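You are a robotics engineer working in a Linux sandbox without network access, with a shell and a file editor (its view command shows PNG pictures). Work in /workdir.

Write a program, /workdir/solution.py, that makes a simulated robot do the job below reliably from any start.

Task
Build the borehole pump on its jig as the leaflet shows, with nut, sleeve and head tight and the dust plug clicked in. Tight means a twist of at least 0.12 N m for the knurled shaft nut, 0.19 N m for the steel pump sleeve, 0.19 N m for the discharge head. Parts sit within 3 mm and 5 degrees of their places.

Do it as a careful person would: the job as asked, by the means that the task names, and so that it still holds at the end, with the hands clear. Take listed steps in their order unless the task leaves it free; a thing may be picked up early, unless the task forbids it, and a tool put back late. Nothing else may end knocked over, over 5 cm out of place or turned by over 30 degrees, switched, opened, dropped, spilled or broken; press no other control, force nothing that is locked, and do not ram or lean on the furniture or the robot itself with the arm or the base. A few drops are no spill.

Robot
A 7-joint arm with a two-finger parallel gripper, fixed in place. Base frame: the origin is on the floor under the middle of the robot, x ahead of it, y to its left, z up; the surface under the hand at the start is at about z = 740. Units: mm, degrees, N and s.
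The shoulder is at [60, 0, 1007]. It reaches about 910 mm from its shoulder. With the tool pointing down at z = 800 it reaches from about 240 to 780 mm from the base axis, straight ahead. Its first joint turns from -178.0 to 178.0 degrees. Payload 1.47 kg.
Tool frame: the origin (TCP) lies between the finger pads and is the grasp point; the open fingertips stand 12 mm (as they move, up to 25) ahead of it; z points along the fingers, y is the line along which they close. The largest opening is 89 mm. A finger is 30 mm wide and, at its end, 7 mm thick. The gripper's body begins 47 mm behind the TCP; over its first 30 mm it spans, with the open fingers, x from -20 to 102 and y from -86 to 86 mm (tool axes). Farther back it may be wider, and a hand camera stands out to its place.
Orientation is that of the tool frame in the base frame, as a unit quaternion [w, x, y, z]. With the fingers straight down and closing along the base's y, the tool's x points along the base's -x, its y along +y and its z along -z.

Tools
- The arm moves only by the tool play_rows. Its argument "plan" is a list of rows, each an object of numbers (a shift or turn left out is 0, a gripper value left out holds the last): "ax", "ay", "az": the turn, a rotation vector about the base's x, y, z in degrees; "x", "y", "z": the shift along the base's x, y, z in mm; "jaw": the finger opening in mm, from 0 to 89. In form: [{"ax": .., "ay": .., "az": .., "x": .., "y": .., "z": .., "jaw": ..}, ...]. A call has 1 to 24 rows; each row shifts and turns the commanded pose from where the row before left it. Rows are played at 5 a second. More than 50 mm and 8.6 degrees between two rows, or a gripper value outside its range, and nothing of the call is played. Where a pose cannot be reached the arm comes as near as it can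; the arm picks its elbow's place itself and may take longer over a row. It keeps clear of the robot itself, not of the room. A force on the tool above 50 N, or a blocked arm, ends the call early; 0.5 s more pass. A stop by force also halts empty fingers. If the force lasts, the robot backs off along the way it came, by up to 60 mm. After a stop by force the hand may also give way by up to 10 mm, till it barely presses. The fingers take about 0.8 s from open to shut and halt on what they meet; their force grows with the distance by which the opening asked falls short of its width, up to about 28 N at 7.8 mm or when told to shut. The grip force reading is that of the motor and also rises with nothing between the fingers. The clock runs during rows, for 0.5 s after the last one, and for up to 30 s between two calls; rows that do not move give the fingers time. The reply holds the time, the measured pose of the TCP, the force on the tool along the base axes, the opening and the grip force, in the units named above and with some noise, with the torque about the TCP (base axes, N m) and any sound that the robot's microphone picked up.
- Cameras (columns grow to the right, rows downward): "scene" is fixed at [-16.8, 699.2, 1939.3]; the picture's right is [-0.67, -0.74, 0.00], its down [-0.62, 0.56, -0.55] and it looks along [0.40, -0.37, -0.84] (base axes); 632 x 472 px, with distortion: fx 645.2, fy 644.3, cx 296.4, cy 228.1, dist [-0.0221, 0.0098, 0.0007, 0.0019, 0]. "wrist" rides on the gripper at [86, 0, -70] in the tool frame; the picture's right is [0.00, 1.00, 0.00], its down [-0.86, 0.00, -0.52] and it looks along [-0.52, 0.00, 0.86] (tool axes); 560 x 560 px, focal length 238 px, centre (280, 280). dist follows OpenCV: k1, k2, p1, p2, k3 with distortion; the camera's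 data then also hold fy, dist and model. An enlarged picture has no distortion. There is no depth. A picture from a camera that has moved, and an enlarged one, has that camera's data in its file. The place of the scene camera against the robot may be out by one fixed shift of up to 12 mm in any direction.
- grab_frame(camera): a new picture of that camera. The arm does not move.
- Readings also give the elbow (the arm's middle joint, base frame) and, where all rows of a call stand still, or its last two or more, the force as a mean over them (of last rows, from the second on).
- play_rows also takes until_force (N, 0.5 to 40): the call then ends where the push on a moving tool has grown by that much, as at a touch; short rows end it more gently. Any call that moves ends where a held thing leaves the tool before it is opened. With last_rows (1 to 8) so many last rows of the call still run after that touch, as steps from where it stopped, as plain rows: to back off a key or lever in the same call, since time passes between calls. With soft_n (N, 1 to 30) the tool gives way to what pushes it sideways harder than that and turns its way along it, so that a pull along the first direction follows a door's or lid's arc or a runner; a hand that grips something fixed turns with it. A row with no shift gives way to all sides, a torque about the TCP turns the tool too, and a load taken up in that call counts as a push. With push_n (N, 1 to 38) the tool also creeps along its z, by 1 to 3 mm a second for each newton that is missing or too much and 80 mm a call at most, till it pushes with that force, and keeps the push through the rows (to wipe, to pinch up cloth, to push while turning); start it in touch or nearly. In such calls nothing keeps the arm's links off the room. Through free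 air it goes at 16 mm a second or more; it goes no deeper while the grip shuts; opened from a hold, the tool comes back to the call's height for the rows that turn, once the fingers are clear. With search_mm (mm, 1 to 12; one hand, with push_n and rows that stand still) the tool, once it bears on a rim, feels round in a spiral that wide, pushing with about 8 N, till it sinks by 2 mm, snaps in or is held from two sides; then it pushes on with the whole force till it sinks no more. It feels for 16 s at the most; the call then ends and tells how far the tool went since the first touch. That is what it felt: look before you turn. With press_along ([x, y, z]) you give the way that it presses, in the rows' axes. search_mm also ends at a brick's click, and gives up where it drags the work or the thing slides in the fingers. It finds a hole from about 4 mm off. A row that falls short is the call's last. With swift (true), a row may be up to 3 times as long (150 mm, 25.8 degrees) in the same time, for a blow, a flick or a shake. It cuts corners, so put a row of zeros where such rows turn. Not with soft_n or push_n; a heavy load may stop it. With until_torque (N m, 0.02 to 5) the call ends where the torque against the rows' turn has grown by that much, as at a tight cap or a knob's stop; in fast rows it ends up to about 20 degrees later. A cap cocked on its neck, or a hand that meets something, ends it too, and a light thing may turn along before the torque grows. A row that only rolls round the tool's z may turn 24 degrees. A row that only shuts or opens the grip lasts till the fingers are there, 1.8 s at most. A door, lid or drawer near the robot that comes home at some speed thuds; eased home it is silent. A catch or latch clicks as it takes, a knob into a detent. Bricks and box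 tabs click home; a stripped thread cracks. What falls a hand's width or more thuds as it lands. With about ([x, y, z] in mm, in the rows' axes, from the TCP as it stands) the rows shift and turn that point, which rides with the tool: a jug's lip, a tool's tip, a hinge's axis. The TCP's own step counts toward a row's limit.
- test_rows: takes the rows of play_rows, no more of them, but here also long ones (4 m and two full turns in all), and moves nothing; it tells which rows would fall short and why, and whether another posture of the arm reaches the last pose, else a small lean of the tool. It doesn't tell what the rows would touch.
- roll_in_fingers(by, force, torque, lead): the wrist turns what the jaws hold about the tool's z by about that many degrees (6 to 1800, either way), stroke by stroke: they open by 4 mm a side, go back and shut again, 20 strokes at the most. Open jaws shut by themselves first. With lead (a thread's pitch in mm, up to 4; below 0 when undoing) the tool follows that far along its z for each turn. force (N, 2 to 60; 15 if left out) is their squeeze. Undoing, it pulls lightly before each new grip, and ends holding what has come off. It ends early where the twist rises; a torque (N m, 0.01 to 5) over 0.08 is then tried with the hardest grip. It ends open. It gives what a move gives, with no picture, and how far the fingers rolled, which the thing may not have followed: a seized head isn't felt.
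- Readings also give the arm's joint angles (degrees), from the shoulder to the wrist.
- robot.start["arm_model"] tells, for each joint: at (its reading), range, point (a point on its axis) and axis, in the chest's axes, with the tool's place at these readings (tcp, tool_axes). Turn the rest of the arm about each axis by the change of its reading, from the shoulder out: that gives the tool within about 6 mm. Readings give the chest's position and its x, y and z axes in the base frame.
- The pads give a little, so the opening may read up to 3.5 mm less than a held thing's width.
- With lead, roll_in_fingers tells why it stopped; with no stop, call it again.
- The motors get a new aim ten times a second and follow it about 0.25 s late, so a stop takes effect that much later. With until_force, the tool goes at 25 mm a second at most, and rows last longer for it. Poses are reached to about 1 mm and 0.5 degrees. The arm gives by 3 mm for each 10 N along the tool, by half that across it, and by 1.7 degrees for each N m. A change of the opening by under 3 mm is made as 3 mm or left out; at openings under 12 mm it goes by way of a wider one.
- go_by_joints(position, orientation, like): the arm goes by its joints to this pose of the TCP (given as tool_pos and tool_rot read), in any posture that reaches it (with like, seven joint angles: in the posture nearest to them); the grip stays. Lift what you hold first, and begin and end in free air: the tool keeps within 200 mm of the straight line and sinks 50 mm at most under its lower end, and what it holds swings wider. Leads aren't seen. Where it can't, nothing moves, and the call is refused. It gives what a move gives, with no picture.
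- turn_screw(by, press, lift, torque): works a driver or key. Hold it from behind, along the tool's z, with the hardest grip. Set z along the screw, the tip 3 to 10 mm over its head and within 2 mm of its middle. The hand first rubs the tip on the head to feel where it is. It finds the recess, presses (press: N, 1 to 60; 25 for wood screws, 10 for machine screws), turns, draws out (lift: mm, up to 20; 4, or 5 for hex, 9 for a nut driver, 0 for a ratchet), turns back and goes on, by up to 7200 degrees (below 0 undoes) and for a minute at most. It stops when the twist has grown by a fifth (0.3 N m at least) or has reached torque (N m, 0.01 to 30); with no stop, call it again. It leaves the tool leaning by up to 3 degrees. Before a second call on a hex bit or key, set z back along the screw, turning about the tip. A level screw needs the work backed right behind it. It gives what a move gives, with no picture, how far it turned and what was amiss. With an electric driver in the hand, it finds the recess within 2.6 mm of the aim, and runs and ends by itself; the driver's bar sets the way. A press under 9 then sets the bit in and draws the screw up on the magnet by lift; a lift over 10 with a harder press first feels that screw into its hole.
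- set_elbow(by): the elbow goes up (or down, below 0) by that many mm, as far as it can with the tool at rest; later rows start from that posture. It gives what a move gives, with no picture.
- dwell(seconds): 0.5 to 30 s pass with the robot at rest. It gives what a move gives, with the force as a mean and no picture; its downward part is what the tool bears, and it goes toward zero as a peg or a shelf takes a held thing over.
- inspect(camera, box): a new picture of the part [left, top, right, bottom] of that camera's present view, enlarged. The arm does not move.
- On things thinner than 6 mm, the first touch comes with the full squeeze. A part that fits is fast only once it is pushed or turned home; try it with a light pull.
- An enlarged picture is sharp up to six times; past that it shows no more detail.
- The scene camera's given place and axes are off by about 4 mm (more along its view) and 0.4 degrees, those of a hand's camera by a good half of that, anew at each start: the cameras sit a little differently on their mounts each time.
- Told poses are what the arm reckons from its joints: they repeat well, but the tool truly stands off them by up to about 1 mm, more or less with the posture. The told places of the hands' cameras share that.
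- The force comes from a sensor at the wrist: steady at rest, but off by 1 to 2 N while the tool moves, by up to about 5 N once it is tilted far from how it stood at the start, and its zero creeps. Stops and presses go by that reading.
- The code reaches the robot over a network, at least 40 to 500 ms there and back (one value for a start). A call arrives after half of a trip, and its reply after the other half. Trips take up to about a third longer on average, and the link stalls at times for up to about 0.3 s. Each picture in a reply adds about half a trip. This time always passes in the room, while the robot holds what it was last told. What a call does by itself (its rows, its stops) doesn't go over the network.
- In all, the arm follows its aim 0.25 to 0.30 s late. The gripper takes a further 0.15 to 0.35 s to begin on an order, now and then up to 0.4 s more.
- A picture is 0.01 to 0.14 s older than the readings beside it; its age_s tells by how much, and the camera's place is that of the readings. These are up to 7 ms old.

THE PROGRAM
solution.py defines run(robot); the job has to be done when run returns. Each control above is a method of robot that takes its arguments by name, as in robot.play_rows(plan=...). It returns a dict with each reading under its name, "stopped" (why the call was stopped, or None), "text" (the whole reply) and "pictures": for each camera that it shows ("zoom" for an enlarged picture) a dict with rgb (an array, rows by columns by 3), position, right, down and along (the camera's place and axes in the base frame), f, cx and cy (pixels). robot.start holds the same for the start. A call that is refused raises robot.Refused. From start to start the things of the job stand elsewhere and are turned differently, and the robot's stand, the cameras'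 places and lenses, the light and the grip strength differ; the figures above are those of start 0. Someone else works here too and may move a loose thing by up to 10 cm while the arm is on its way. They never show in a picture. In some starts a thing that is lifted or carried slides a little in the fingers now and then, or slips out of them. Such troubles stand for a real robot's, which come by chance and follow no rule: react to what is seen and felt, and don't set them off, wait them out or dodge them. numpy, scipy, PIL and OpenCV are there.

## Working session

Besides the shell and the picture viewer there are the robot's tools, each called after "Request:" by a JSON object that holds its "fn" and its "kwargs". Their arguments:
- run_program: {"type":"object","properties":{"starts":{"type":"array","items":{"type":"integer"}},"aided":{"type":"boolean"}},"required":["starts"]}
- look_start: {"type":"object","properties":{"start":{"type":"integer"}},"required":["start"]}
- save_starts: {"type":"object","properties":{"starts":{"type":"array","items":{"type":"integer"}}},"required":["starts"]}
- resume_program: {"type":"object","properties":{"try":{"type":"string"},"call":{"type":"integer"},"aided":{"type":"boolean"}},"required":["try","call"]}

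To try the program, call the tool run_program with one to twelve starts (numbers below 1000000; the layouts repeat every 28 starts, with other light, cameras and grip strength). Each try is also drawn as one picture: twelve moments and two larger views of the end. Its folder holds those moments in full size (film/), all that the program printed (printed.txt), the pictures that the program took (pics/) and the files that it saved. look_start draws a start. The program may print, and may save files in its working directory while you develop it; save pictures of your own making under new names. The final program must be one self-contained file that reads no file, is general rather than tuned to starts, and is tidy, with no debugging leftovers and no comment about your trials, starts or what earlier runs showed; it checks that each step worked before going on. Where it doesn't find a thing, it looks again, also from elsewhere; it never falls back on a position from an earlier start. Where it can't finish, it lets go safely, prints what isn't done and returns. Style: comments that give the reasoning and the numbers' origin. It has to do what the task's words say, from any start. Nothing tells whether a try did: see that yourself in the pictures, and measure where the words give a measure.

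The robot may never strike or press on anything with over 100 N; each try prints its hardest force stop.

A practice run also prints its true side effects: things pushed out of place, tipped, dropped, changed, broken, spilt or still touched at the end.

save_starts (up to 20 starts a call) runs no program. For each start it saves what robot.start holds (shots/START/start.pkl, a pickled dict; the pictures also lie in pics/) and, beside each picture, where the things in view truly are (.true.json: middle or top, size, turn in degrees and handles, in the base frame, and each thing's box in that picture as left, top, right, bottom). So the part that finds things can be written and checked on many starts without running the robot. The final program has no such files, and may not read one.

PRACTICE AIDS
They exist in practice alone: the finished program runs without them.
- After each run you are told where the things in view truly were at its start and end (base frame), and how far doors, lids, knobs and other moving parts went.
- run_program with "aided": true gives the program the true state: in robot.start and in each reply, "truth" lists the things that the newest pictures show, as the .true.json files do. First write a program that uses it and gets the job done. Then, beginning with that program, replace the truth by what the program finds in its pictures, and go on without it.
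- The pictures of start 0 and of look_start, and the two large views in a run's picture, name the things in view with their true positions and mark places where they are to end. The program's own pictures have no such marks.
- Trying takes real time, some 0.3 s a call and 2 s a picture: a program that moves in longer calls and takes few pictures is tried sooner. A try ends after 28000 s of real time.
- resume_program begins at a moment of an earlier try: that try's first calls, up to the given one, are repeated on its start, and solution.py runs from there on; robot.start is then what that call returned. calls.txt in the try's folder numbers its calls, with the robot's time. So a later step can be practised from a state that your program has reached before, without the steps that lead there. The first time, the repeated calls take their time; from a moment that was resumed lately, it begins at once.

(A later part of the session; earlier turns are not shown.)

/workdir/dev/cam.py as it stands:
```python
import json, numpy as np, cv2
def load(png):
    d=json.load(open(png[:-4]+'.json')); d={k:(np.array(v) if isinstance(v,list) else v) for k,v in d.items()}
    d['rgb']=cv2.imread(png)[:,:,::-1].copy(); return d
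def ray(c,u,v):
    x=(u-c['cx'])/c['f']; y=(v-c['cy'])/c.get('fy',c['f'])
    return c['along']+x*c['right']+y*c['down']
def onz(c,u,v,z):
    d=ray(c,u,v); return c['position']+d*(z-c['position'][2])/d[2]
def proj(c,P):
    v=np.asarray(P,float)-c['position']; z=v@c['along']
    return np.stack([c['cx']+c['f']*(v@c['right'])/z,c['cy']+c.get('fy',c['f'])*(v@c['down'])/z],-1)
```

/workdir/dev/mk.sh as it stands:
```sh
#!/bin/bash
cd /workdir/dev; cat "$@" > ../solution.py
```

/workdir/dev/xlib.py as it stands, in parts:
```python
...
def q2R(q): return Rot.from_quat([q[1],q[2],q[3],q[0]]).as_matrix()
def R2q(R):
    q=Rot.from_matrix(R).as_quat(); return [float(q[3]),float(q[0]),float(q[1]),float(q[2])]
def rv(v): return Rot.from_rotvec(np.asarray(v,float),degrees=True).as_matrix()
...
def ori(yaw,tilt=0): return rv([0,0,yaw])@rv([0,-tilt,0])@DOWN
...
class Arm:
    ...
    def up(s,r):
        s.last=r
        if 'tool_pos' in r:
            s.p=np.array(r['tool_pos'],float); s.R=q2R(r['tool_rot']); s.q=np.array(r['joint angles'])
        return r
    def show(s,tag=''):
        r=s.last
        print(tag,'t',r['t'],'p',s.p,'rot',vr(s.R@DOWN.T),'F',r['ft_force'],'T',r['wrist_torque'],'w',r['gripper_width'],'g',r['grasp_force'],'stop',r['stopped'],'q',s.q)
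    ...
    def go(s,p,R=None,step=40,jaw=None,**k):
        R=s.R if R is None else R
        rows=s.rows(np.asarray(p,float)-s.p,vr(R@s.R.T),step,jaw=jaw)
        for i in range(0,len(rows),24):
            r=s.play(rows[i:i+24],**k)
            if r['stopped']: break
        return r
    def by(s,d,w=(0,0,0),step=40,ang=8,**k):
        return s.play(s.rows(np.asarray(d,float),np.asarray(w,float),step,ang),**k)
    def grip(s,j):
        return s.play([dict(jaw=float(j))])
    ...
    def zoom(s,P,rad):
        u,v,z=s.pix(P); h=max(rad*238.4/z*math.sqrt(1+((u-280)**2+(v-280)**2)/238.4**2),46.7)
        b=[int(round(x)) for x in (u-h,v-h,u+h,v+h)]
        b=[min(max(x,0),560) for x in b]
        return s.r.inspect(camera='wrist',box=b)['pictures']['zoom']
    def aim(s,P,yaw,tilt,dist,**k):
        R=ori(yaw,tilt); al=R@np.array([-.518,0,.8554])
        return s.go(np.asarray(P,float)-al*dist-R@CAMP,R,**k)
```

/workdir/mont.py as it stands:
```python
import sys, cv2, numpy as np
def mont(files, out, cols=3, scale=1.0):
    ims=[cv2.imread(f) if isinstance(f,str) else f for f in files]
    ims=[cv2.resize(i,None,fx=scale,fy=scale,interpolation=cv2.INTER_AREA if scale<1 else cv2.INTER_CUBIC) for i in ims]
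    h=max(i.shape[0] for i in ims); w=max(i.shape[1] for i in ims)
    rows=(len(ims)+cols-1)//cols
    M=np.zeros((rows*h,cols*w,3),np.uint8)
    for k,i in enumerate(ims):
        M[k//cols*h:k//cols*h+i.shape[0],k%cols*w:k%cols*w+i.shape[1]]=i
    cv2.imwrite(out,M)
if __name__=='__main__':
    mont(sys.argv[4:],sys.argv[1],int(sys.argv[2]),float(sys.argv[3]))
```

```bash
cd /workdir; head -14 runs/004_start2/printed.txt; ls runs/004_start2/pics | grep png | tr '\n' ' '; python3 mont.py /tmp/a.png 4 0.85 $(ls runs/004_start2/pics/*.png | grep -v 000_)
```

```text
 t 3.9 p [ 450.2    0.4 1099.7] rot [ -0.18   0.   179.77] F [0.1, 0.0, 0.0] T [0.0, 0.03, 0.0] w 88.8 g 0.1 stop None q [  1.9 -16.9  -1.5 112.4  -0.4  84.3   0.7]
t: 3.9
tool_pos: [450.2, 0.4, 1099.7]
tool_rot: [0.0, 1.0, -0.002, 0.001]
ft_force: [0.1, 0.0, 0.0]
wrist_torque: [0.0, 0.03, 0.0]
gripper_width: 88.8
grasp_force: 0.1
joint angles: [1.9, -16.9, -1.5, 112.4, -0.4, 84.3, 0.7]
elbow: [25.0, -2.9, 1303.0]
chest position: [0.2, 0.0, 1006.9]
chest axes: [[1.0, 0.0, 0.0], [0.0, 1.0, 0.0], [0.0, 0.0, 1.0]]
 t 5.4 p [ 556.5  -51.3 1026.7] rot [  47.65    0.18 -173.34] F [-0.3, -0.1, 0.5] T [0.02, -0.01, 0.01] w 88.8 g 0.0 stop None q [  1.2 -15.6  -7.6 135.2   3.1  29.8  -9.3]
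 t 7.4 p [555.9 -50.6 945.3] rot [-48.36   0.54 173.14] F [0.0, -0.2, 0.4] T [0.02, 0.05, 0.01] w 88.8 g 0.1 stop None q [  2.7  -8.6  -8.6 143.3   6.4  14.2 -11.8]
000_scene.png 000_wrist.png 004_zoom.png 005_wrist.png 007_zoom.png 011_zoom.png 012_zoom.png 013_zoom.png 019_zoom.png 024_zoom.png 029_zoom.png 034_zoom.png 039_zoom.png 044_zoom.png 049_zoom.png 054_zoom.png 060_wrist.png 
```

View /tmp/a.png

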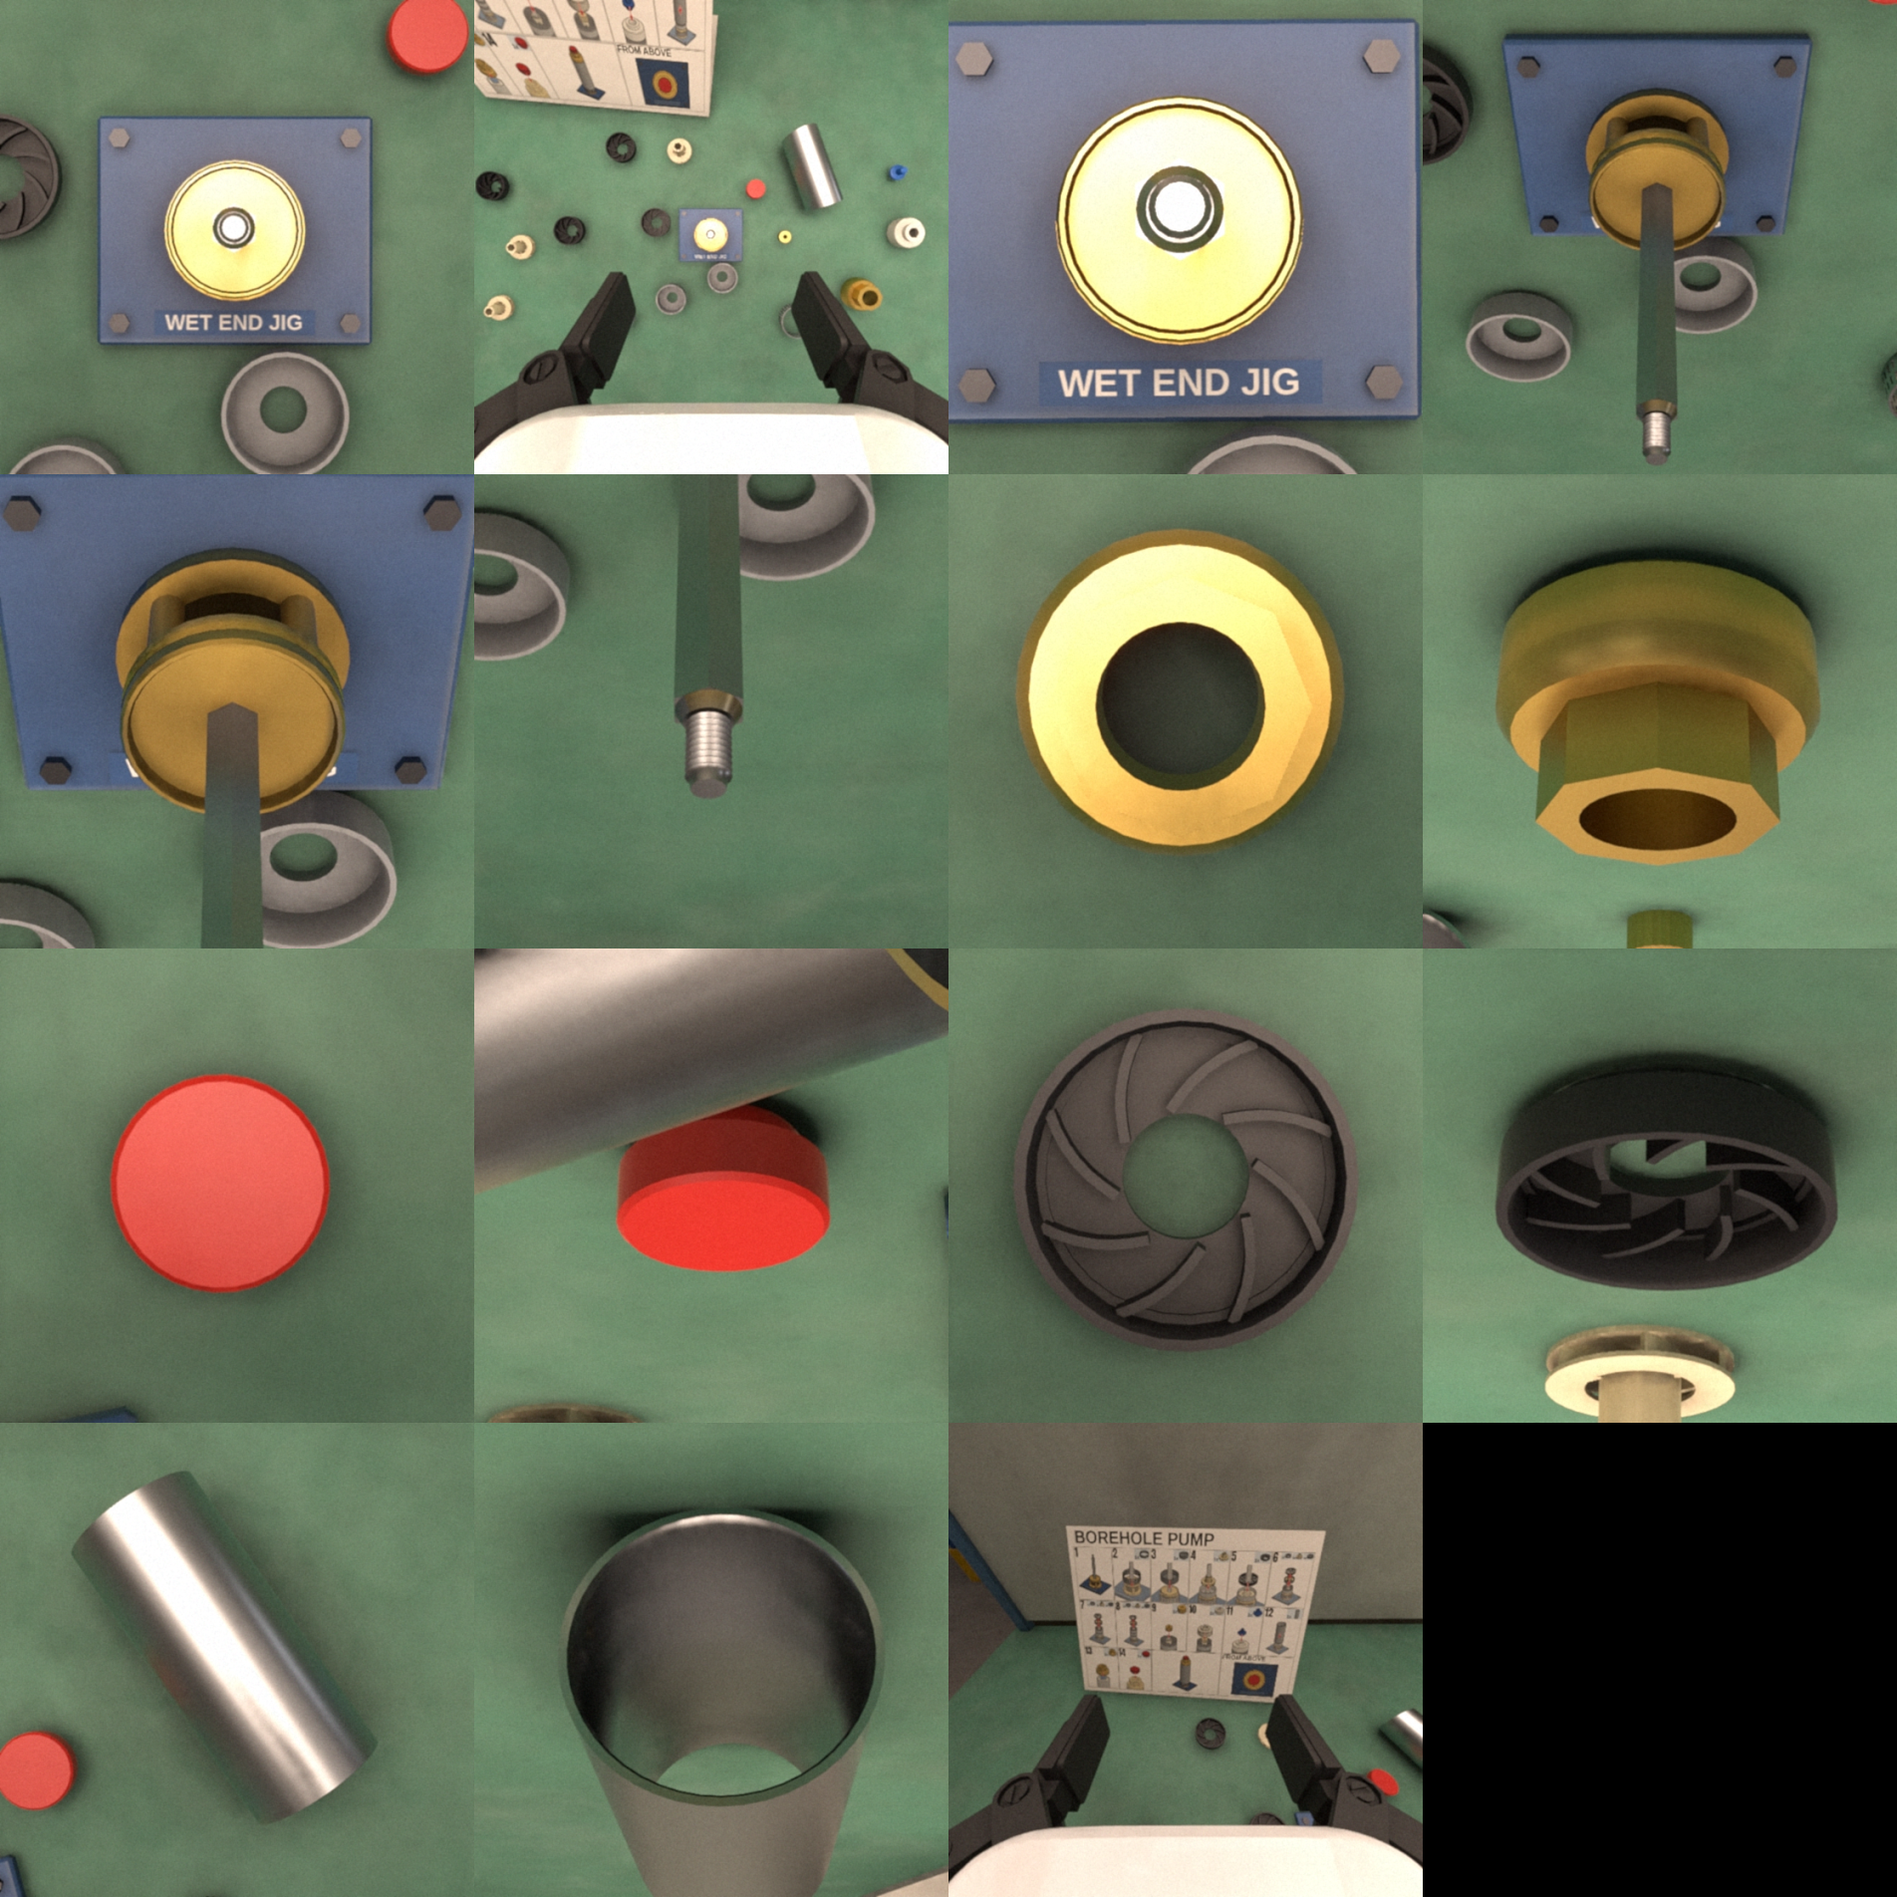

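```bash
cd /workdir/dev; cat > e3.py <<'E'
def run(robot):
    a=Arm(robot)
    sc=robot.start['pictures']['scene']
    r=a.up(robot.go_by_joints(position=[450,0,1100],orientation=R2q(ori(180)),like=[0,0,0,90,0,90,0]))
    def sz(P,rad):
        v=np.asarray(P)-sc['position']; z=v@sc['along']; u=sc['cx']+sc['f']*(v@sc['right'])/z; w=sc['cy']+sc['f']*(v@sc['down'])/z
        h=rad*sc['f']/z
        robot.inspect(camera='scene',box=[int(u-h*1.33),int(w-h),int(u+h*1.33),int(w+h)])
        print('pose',list(a.p),R2q(a.R))
    P=np.array([600,-250,1000.])
    al=P+[0,0,60]-sc['position']; al/=np.linalg.norm(al)
    h=np.cross(al,[0,0,1]); h/=np.linalg.norm(h); z=np.cross(al,h)
    if z[2]>0: z=-z
    R=np.column_stack([np.cross(al,z),al,z]); print(R)
    if R[0,0]<0: R=R@np.diag([-1,-1,1])
    a.go([550,-150,1050],ori(150))
    a.go(P,R); a.go(P,R); a.show(); sz(P+R@[20,0,-110],190); sz(P+R@[30,0,-50],90)
    a.grip(54); a.by([0,0,0]); a.show(); sz(P+R@[30,0,-50],90)
    R2=R@rv([0,0,90])
    if R2[:,0]@al<0: R2=R@rv([0,0,-90])
    a.go(P,R2); a.go(P,R2); a.show()
    sz(P+R@[0,0,-110],190)
    for j in (89,70,54,36,20,10,0):
        a.grip(j); a.by([0,0,0]); a.show(); sz(P+R@[0,0,-30],75); 
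        robot.inspect(camera='wrist',box=[140,250,420,530])
    a.grip(89)
    a.go([550,-150,1050],ori(180))
    a.go([650,160,1000],ori(180,-75)); a.show()
    for b in ([110,120,270,280],[260,120,420,280],[120,200,280,360],[260,200,420,360]):
        robot.inspect(camera='wrist',box=b)
E
./mk.sh xlib.py e3.py
```

```text
(no output)
```

Request:
{"fn": "run_program", "kwargs": {"starts": [2]}}

```text
start 2: the program ran to its end; ended at 44 s after 47 calls; force stops 0; side effects: none; picture: runs/005_start2/film.png
truly, at the start (base frame, mm): suction screen middle [436.0, -210.0, 749.0], turned -39.0 degrees; stage bowl middle [517.0, -71.0, 749.0], turned 144.0 degrees; stage impeller middle [753.0, 9.0, 752.0], turned 134.0 degrees; stage diffuser middle [603.0, 213.0, 747.0], turned 169.0 degrees; stage bowl middle [477.0, 23.0, 749.0], turned -27.0 degrees; stage impeller middle [572.0, 308.0, 752.0], turned -68.0 degrees; stage diffuser middle [618.0, 53.0, 747.0], turned 101.0 degrees; stage bowl middle [450.0, 443.0, 749.0], turned -63.0 degrees; stage impeller middle [365.0, 214.0, 752.0], turned 125.0 degrees; stage diffuser middle [757.0, 117.0, 747.0], turned -96.0 degrees; stage bowl middle [442.0, 119.0, 749.0], turned 103.0 degrees; stage impeller middle [457.0, 348.0, 752.0], turned 135.0 degrees; stage diffuser middle [685.0, 357.0, 747.0], turned 169.0 degrees; valve seat middle [599.0, -410.0, 755.0], turned 133.0 degrees; valve poppet middle [712.0, -398.0, 752.0], turned -169.0 degrees; knurled shaft nut middle [592.0, -188.0, 746.0], turned -10.0 degrees
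truly, at the end (base frame, mm): suction screen middle [436.0, -210.0, 749.0], turned -39.0 degrees; stage bowl middle [517.0, -71.0, 749.0], turned 144.0 degrees; stage impeller middle [753.0, 9.0, 752.0], turned 134.0 degrees; stage diffuser middle [603.0, 213.0, 747.0], turned 169.0 degrees; stage bowl middle [477.0, 23.0, 749.0], turned -27.0 degrees; stage impeller middle [572.0, 308.0, 752.0], turned -68.0 degrees; stage diffuser middle [618.0, 53.0, 747.0], turned 101.0 degrees; stage bowl middle [450.0, 443.0, 749.0], turned -63.0 degrees; stage impeller middle [365.0, 214.0, 752.0], turned 125.0 degrees; stage diffuser middle [757.0, 117.0, 747.0], turned -96.0 degrees; stage bowl middle [442.0, 119.0, 749.0], turned 103.0 degrees; stage impeller middle [457.0, 348.0, 752.0], turned 135.0 degrees; stage diffuser middle [685.0, 357.0, 747.0], turned 169.0 degrees; valve seat middle [599.0, -410.0, 755.0], turned 133.0 degrees; valve poppet middle [712.0, -398.0, 752.0], turned -169.0 degrees; knurled shaft nut middle [592.0, -188.0, 746.0], turned -10.0 degrees
1.3)] [0.25504961197476295, 0.9051760738712175, -0.26005058475858184, -0.21904260793126698]
 t 17.7 p [ 592.7 -243.2 1000.8] rot [ 34.14  39.57 140.45] F [-0.2, 0.0, -0.4] T [-0.01, 0.04, 0.0] w 88.8 g 0.1 stop None q [ -7.3  62.1 -22.   22.2 -14.2 120.7   5.1]
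pose [np.float64(592.7), np.float64(-243.2), np.float64(1000.8)] [0.2549936252390525, 0.9049773758484022, -0.25999350024373985, -0.2199945002062414]
 t 20.6 p [ 592.7 -243.2 1000.8] rot [ 34.14  39.57 140.45] F [-0.1, 0.2, -0.4] T [-0.04, 0.04, 0.02] w 70.0 g 0.0 stop None q [ -7.3  62.1 -22.   22.2 -14.2 120.7   5.1]
pose [np.float64(592.7), np.float64(-243.2), np.float64(1000.8)] [0.2549936252390525, 0.9049773758484022, -0.25999350024373985, -0.2199945002062414]
 t 23.4 p [ 592.7 -243.2 1000.8] rot [ 34.14  39.57 140.45] F [-0.2, -0.1, -0.4] T [-0.02, 0.03, 0.0] w 54.0 g 0.0 stop None q [ -7.3  62.1 -22.   22.2 -14.2 120.7   5.1]
pose [np.float64(592.7), np.float64(-243.2), np.float64(1000.8)] [0.2549936252390525, 0.9049773758484022, -0.25999350024373985, -0.2199945002062414]
 t 26.5 p [ 592.7 -243.2 1000.8] rot [ 33.99  39.58 140.63] F [-0.2, 0.1, -0.3] T [-0.02, 0.02, 0.0] w 36.0 g 0.0 stop None q [ -7.3  62.1 -21.9  22.2 -14.2 120.7   5.1]
pose [np.float64(592.7), np.float64(-243.2), np.float64(1000.8)] [0.2548849454148569, 0.9055912178269033, -0.2588831406370507, -0.21890118841511239]
 t 29.4 p [ 592.7 -243.2 1000.8] rot [ 34.14  39.57 140.45] F [-0.1, 0.1, -0.2] T [-0.02, 0.03, 0.01] w 20.0 g 0.1 stop None q [ -7.3  62.1 -21.9  22.2 -14.2 120.7   5.1]
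pose [np.float64(592.7), np.float64(-243.2), np.float64(1000.8)] [0.2549936252390525, 0.9049773758484022, -0.25999350024373985, -0.2199945002062414]
 t 32.3 p [ 592.7 -243.2 1000.8] rot [ 34.14  39.57 140.45] F [0.0, 0.1, -0.2] T [-0.02, 0.04, 0.0] w 10.0 g 0.1 stop None q [ -7.3  62.1 -21.9  22.2 -14.2 120.7   5.1]
pose [np.float64(592.7), np.float64(-243.2), np.float64(1000.8)] [0.2549936252390525, 0.9049773758484022, -0.25999350024373985, -0.2199945002062414]
 t 35.1 p [ 592.7 -243.2 1000.8] rot [ 34.14  39.57 140.45] F [-0.2, 0.1, -0.3] T [-0.03, 0.02, 0.0] w 0.0 g 22.7 stop None q [ -7.3  62.1 -21.9  22.2 -14.2 120.7   5.1]
pose [np.float64(592.7), np.float64(-243.2), np.float64(1000.8)] [0.2549936252390525, 0.9049773758484022, -0.25999350024373985, -0.2199945002062414]
 t 43.2 p [ 649.9  159.9 1000.1] rot [ 109.36    0.36 -142.82] F [-0.2, -0.3, 0.6] T [0.04, 0.07, 0.04] w 88.8 g 0.1 stop None q [-92.7 -48.6 101.5 137.3  -2.9 -39.6  51.1]
```

```bash
cd /workdir; ls runs/005_start2/pics | grep png | tr '\n' ' '
```

```text
000_scene.png 000_wrist.png 006_zoom.png 007_zoom.png 011_zoom.png 014_zoom.png 018_zoom.png 019_zoom.png 022_zoom.png 023_zoom.png 027_zoom.png 028_zoom.png 031_zoom.png 032_zoom.png 036_zoom.png 037_zoom.png 040_zoom.png 041_zoom.png 045_zoom.png 046_zoom.png 051_zoom.png 052_zoom.png 053_zoom.png 054_zoom.png 
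```

```bash
cd /workdir; P=runs/005_start2/pics; python3 mont.py /tmp/a.png 3 1 $P/{006,007,011,014,018,027}_zoom.png;  python3 mont.py /tmp/b.png 2 1.3 $P/{051,052,053,054}_zoom.png; grep -A1 "p \[" runs/005_start2/printed.txt | head -8
```

```text
 t 8.9 p [ 595.  -241.6 1003.6] rot [ 22.67  41.35 119.48] F [0.2, 0.3, -0.2] T [-0.05, 0.06, 0.02] w 88.8 g 0.1 stop None q [ -7.2  60.6 -20.1  24.2 -15.4 119.6  28.9]
pose [np.float64(595.0), np.float64(-241.6), np.float64(1003.6)] [0.28987682851626134, 0.8376440768849206, -0.43481524277439193, -0.1589324680485709]
--
 t 12.0 p [ 594.1 -241.7 1002.9] rot [ 22.82  41.93 119.23] F [0.1, 0.1, -0.4] T [-0.03, 0.07, 0.0] w 54.0 g 0.1 stop None q [ -7.3  61.5 -20.3  22.8 -15.6 120.4  28.7]
pose [np.float64(594.1), np.float64(-241.7), np.float64(1002.9)] [0.29397692371719675, 0.8359343817264506, -0.43496585652034214, -0.15998744147874658]
 t 14.9 p [ 592.6 -243.1 1001.3] rot [ 33.99  39.58 140.48] F [-0.2, -0.1, -0.3] T [-0.01, 0.03, -0.01] w 54.0 g 0.0 stop None q [ -7.2  62.  -22.   22.3 -14.1 120.6   5.1]
pose [np.float64(592.6), np.float64(-243.1), np.float64(1001.3)] [0.25504961197476295, 0.9051760738712175, -0.26005058475858184, -0.21904260793126698]
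 t 17.7 p [ 592.7 -243.2 1000.8] rot [ 34.14  39.57 140.45] F [-0.2, 0.0, -0.4] T [-0.01, 0.04, 0.0] w 88.8 g 0.1 stop None q [ -7.3  62.1 -22.   22.2 -14.2 120.7   5.1]
```

View /tmp/a.png

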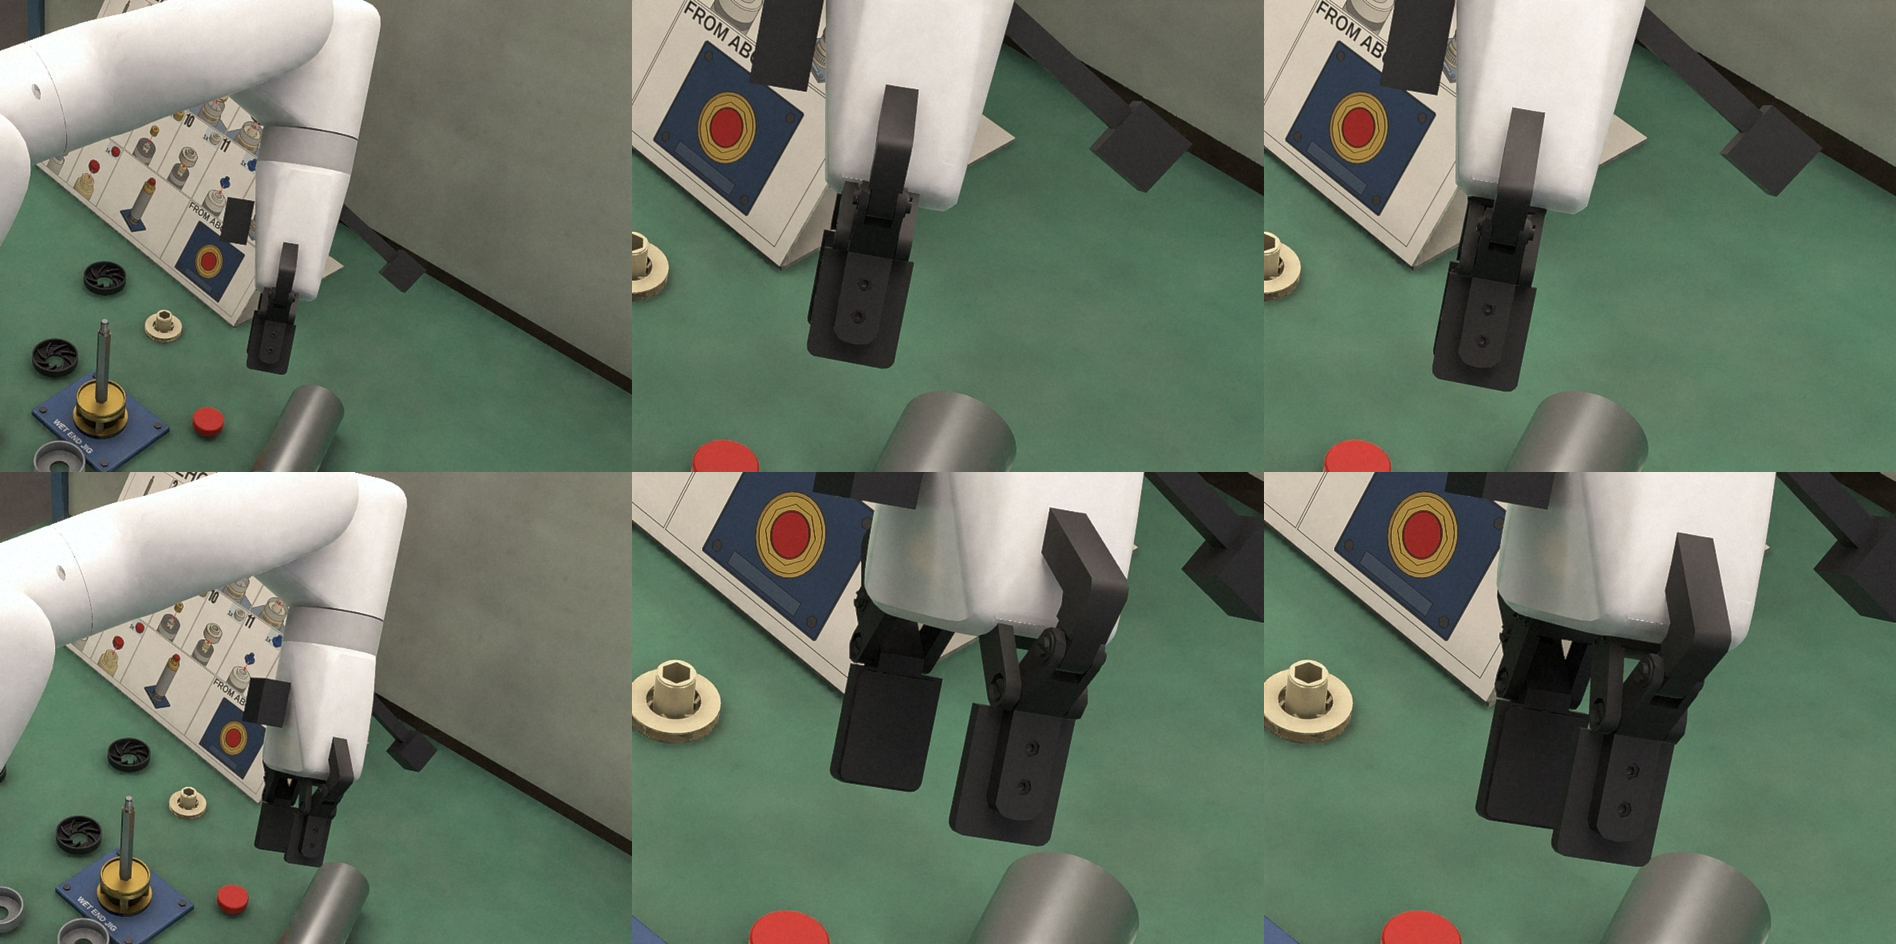

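View /tmp/b.png

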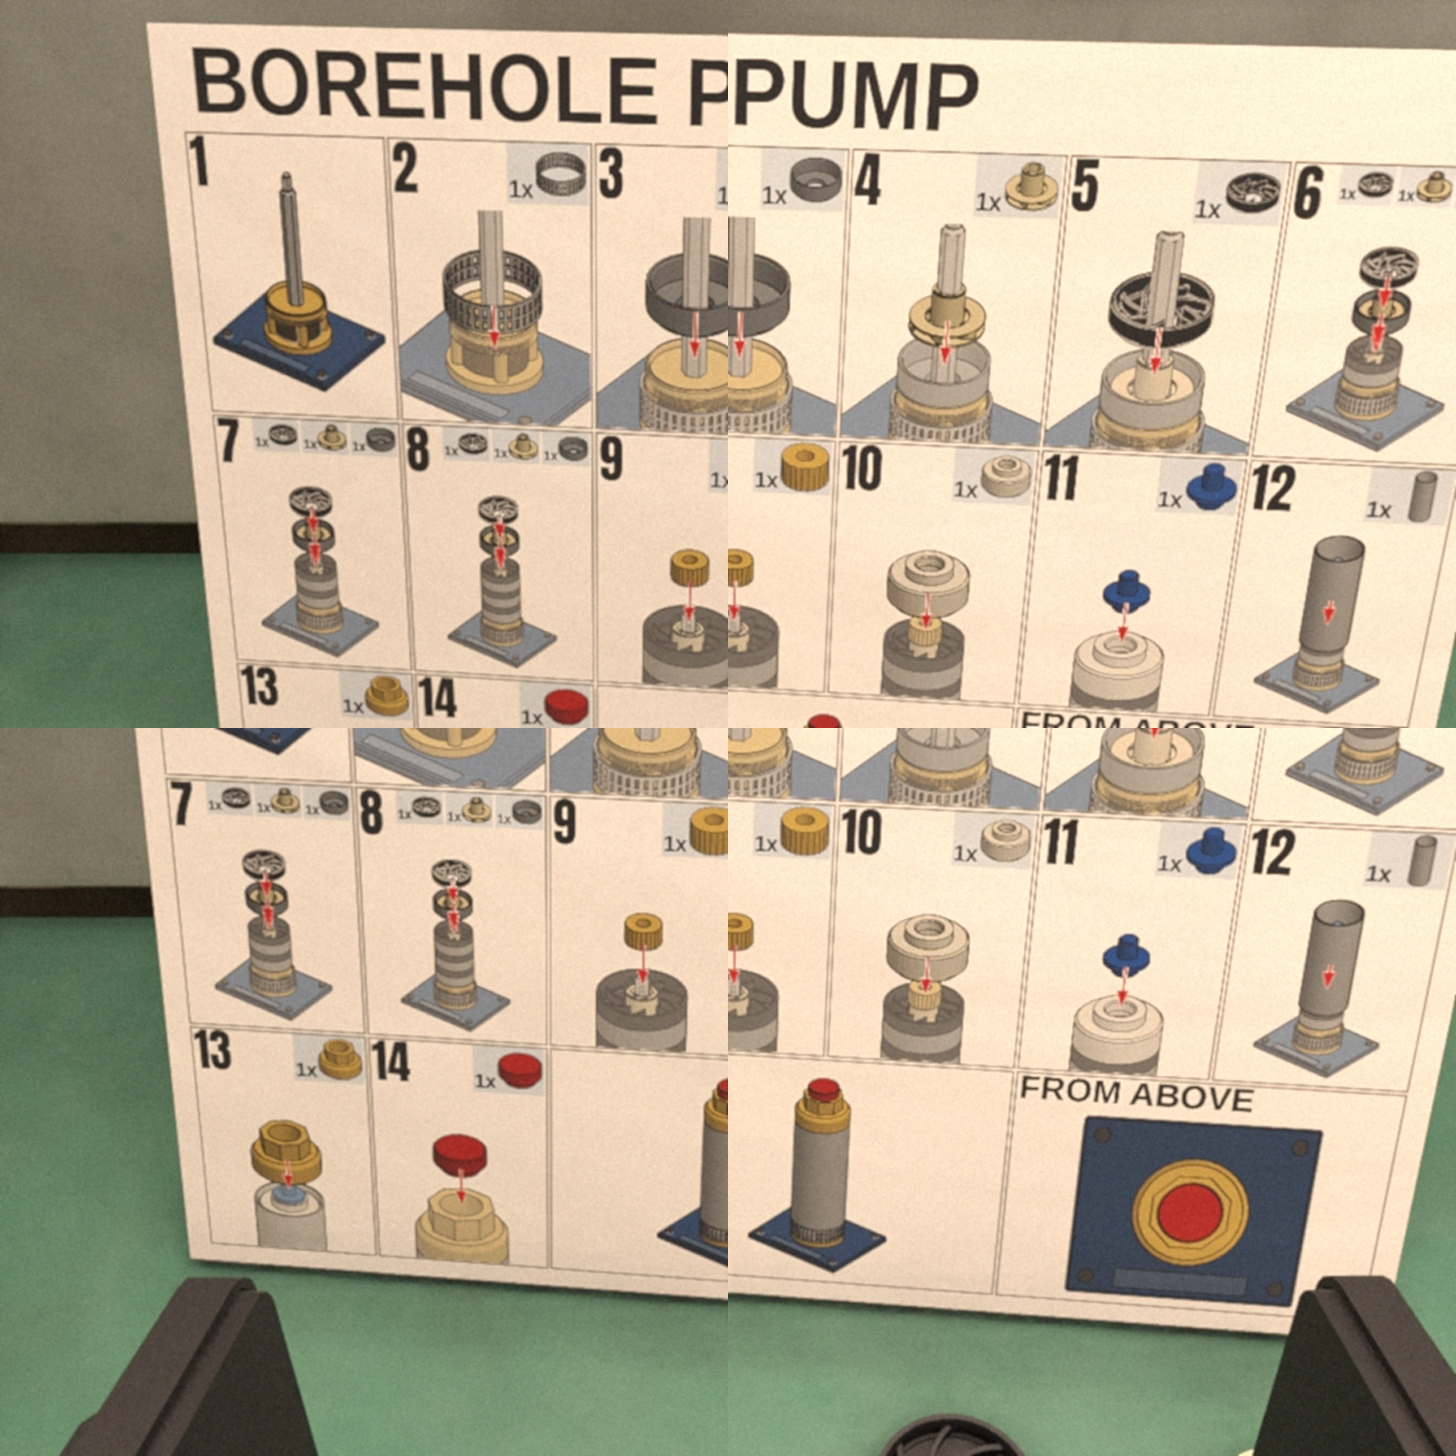

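```bash
cd /workdir/dev; python3 - <<'E'
from cam import *
from xlib import *
c=load('/workdir/runs/005_start2/pics/006_zoom.png')
p=np.array([595,-241.6,1003.6]); R=q2R([0.28987682851626134, 0.8376440768849206, -0.43481524277439193, -0.1589324680485709])
print(R.T@(p-c['position']))
s=3.0
X,Z=np.meshgrid(np.arange(-200,140,1/s),np.arange(-300,50,1/s))
P=p+X[...,None]*R[:,0]+Z[...,None]*R[:,2]
uv=proj(c,P).astype(np.float32)
im=cv2.remap(c['rgb'][:,:,::-1].copy(),uv[...,0],uv[...,1],cv2.INTER_CUBIC)
im=(255*(im/255.)**0.7).astype(np.uint8)
for x in range(-200,140,20):
    cv2.line(im,(int((x+200)*s),0),(int((x+200)*s),2000),(0,255,255),1); cv2.putText(im,str(x),(int((x+200)*s)+2,12),0,0.4,(0,0,255),1)
for z in range(-300,50,20):
    cv2.line(im,(0,int((z+300)*s)),(2000,int((z+300)*s)),(0,255,255),1); cv2.putText(im,str(z),(2,int((z+300)*s)-2),0,0.4,(0,0,255),1)
cv2.imwrite('/tmp/a.png',im)
E
```

```text
[  25.36 -859.19   91.81]
```

View /tmp/a.png

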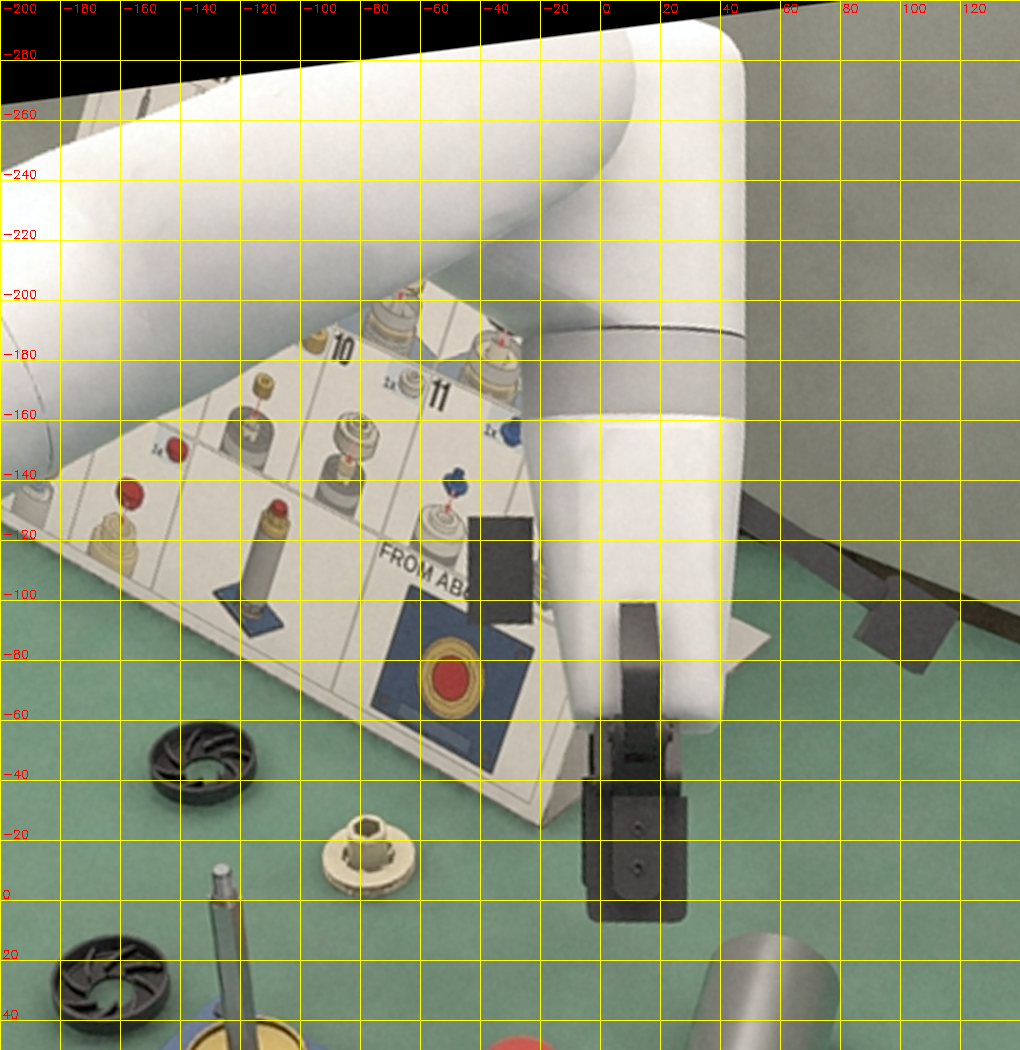

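```bash
cd /workdir/dev; cat > e4.py <<'E'
def run(robot):
    a=Arm(robot)
    r=a.up(robot.go_by_joints(position=[450,0,1100],orientation=R2q(ori(180)),like=[0,0,0,90,0,90,0]))
    J=np.array([592,-51,0.])
    for yaw,tilt,d in ((180,-31,250),(180,0,240),(240,0,240),(300,0,240),(240,-20,250),(120,-20,250),(120,0,240),(60,0,240),(90,30,220),(120,30,220),(180,-55,260)):
        a.go([a.p[0],a.p[1],1020]); a.go([560,-51,1020],ori(yaw,tilt))
        a.aim(J+[0,0,790],yaw,tilt,d);a.aim(J+[0,0,790],yaw,tilt,d); a.by([0,0,0]); print(yaw,tilt,a.p,a.q)
        a.zoom(J+[0,0,770],40); a.zoom(J+[0,0,790],90)
        try: a.zoom(J+[0,0,885],25)
        except Exception as e: print(e)
E
./mk.sh xlib.py e4.py
```

```text
(no output)
```

Request:
{"fn": "run_program", "kwargs": {"starts": [2]}}

```text
start 2: the program ran to its end; ended at 92 s after 89 calls; force stops 0; side effects: none; picture: runs/006_start2/film.png
truly, at the start (base frame, mm): suction screen middle [436.0, -210.0, 749.0], turned -39.0 degrees; stage bowl middle [517.0, -71.0, 749.0], turned 144.0 degrees; stage impeller middle [753.0, 9.0, 752.0], turned 134.0 degrees; stage diffuser middle [603.0, 213.0, 747.0], turned 169.0 degrees; stage bowl middle [477.0, 23.0, 749.0], turned -27.0 degrees; stage impeller middle [572.0, 308.0, 752.0], turned -68.0 degrees; stage diffuser middle [618.0, 53.0, 747.0], turned 101.0 degrees; stage bowl middle [450.0, 443.0, 749.0], turned -63.0 degrees; stage impeller middle [365.0, 214.0, 752.0], turned 125.0 degrees; stage diffuser middle [757.0, 117.0, 747.0], turned -96.0 degrees; stage bowl middle [442.0, 119.0, 749.0], turned 103.0 degrees; stage impeller middle [457.0, 348.0, 752.0], turned 135.0 degrees; stage diffuser middle [685.0, 357.0, 747.0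], turned 169.0 degrees; valve seat middle [599.0, -410.0, 755.0], turned 133.0 degrees; valve poppet middle [712.0, -398.0, 752.0], turned -169.0 degrees; knurled shaft nut middle [592.0, -188.0, 746.0], turned -10.0 degrees
truly, at the end (base frame, mm): suction screen middle [436.0, -210.0, 749.0], turned -39.0 degrees; stage bowl middle [517.0, -71.0, 749.0], turned 144.0 degrees; stage impeller middle [753.0, 9.0, 752.0], turned 134.0 degrees; stage diffuser middle [603.0, 213.0, 747.0], turned 169.0 degrees; stage bowl middle [477.0, 23.0, 749.0], turned -27.0 degrees; stage impeller middle [572.0, 308.0, 752.0], turned -68.0 degrees; stage diffuser middle [618.0, 53.0, 747.0], turned 101.0 degrees; stage bowl middle [450.0, 443.0, 749.0], turned -63.0 degrees; stage diffuser middle [757.0, 117.0, 747.0], turned -96.0 degrees; stage bowl middle [442.0, 119.0, 749.0], turned 103.0 degrees; stage impeller middle [457.0, 348.0, 752.0], turned 135.0 degrees; stage diffuser middle [685.0, 357.0, 747.0], turned 169.0 degrees; valve seat middle [599.0, -410.0, 755.0], turned 133.0 degrees; valve poppet middle [712.0, -398.0, 752.0], turned -169.0 degrees; knurled shaft nut middle [592.0, -188.0, 746.0], turned -10.0 degrees; steel pump sleeve middle [710.0, -227.0, 770.0], turned -160.0 degrees
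180 -31 [555.  -50.8 935.8] [  2.5  -7.5  -8.3 144.    8.5  12.6 -13.5]
180 0 [629.8 -51.  925.7] [-0.7 21.3 -5.2 96.2  2.1 62.3 -6.1]
240 0 [610.5 -17.5 926.2] [ -2.7  17.1   1.  102.   -0.5  60.6 -61.2]
300 0 [573.8 -18.5 924.7] [  -6.8   10.5    5.1  111.3   -1.4   58.  -121. ]
240 -20 [587.3 -58.5 939.4] [-12.5   9.1  -0.7 113.4  23.9  54.1 -87.2]
120 -20 [587.9 -43.7 940.1] [-12.2   6.8  13.8 117.2 -26.   49.2  77.6]
120 0 [610.4 -84.7 923.5] [-16.7  18.9   9.1 100.1  -3.3  61.2  53.3]
60 0 [573.3 -84.2 924.9] [-11.9  11.7   3.  109.6  -1.3  58.6 111.4]
90 30 [ 591.7 -134.6  878.4] [-28.3  29.6   4.3  93.4  26.1  72.4  54.3]
120 30 [ 633.9 -122.5  878.3] [-23.5  49.6   6.7  59.2  14.1  94.3  39.9]
180 -55 [495.6 -51.8 917.7] [ 53.4 -14.2 -63.5 169.3   0.1 -36.8 -15.8]
```

```bash
cd /workdir; ls runs/006_start2/pics | grep png | tr '\n' ' '; python3 mont.py /tmp/a.png 9 0.38 runs/006_start2/pics/*zoom.png
```

```text
000_scene.png 000_wrist.png 008_zoom.png 010_zoom.png 011_zoom.png 018_zoom.png 019_zoom.png 020_zoom.png 027_zoom.png 028_zoom.png 029_zoom.png 037_zoom.png 038_zoom.png 039_zoom.png 046_zoom.png 047_zoom.png 048_zoom.png 055_zoom.png 056_zoom.png 057_zoom.png 065_zoom.png 066_zoom.png 067_zoom.png 074_zoom.png 075_zoom.png 076_zoom.png 083_zoom.png 084_zoom.png 085_zoom.png 093_zoom.png 094_zoom.png 095_zoom.png 102_zoom.png 103_zoom.png 104_zoom.png 
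```

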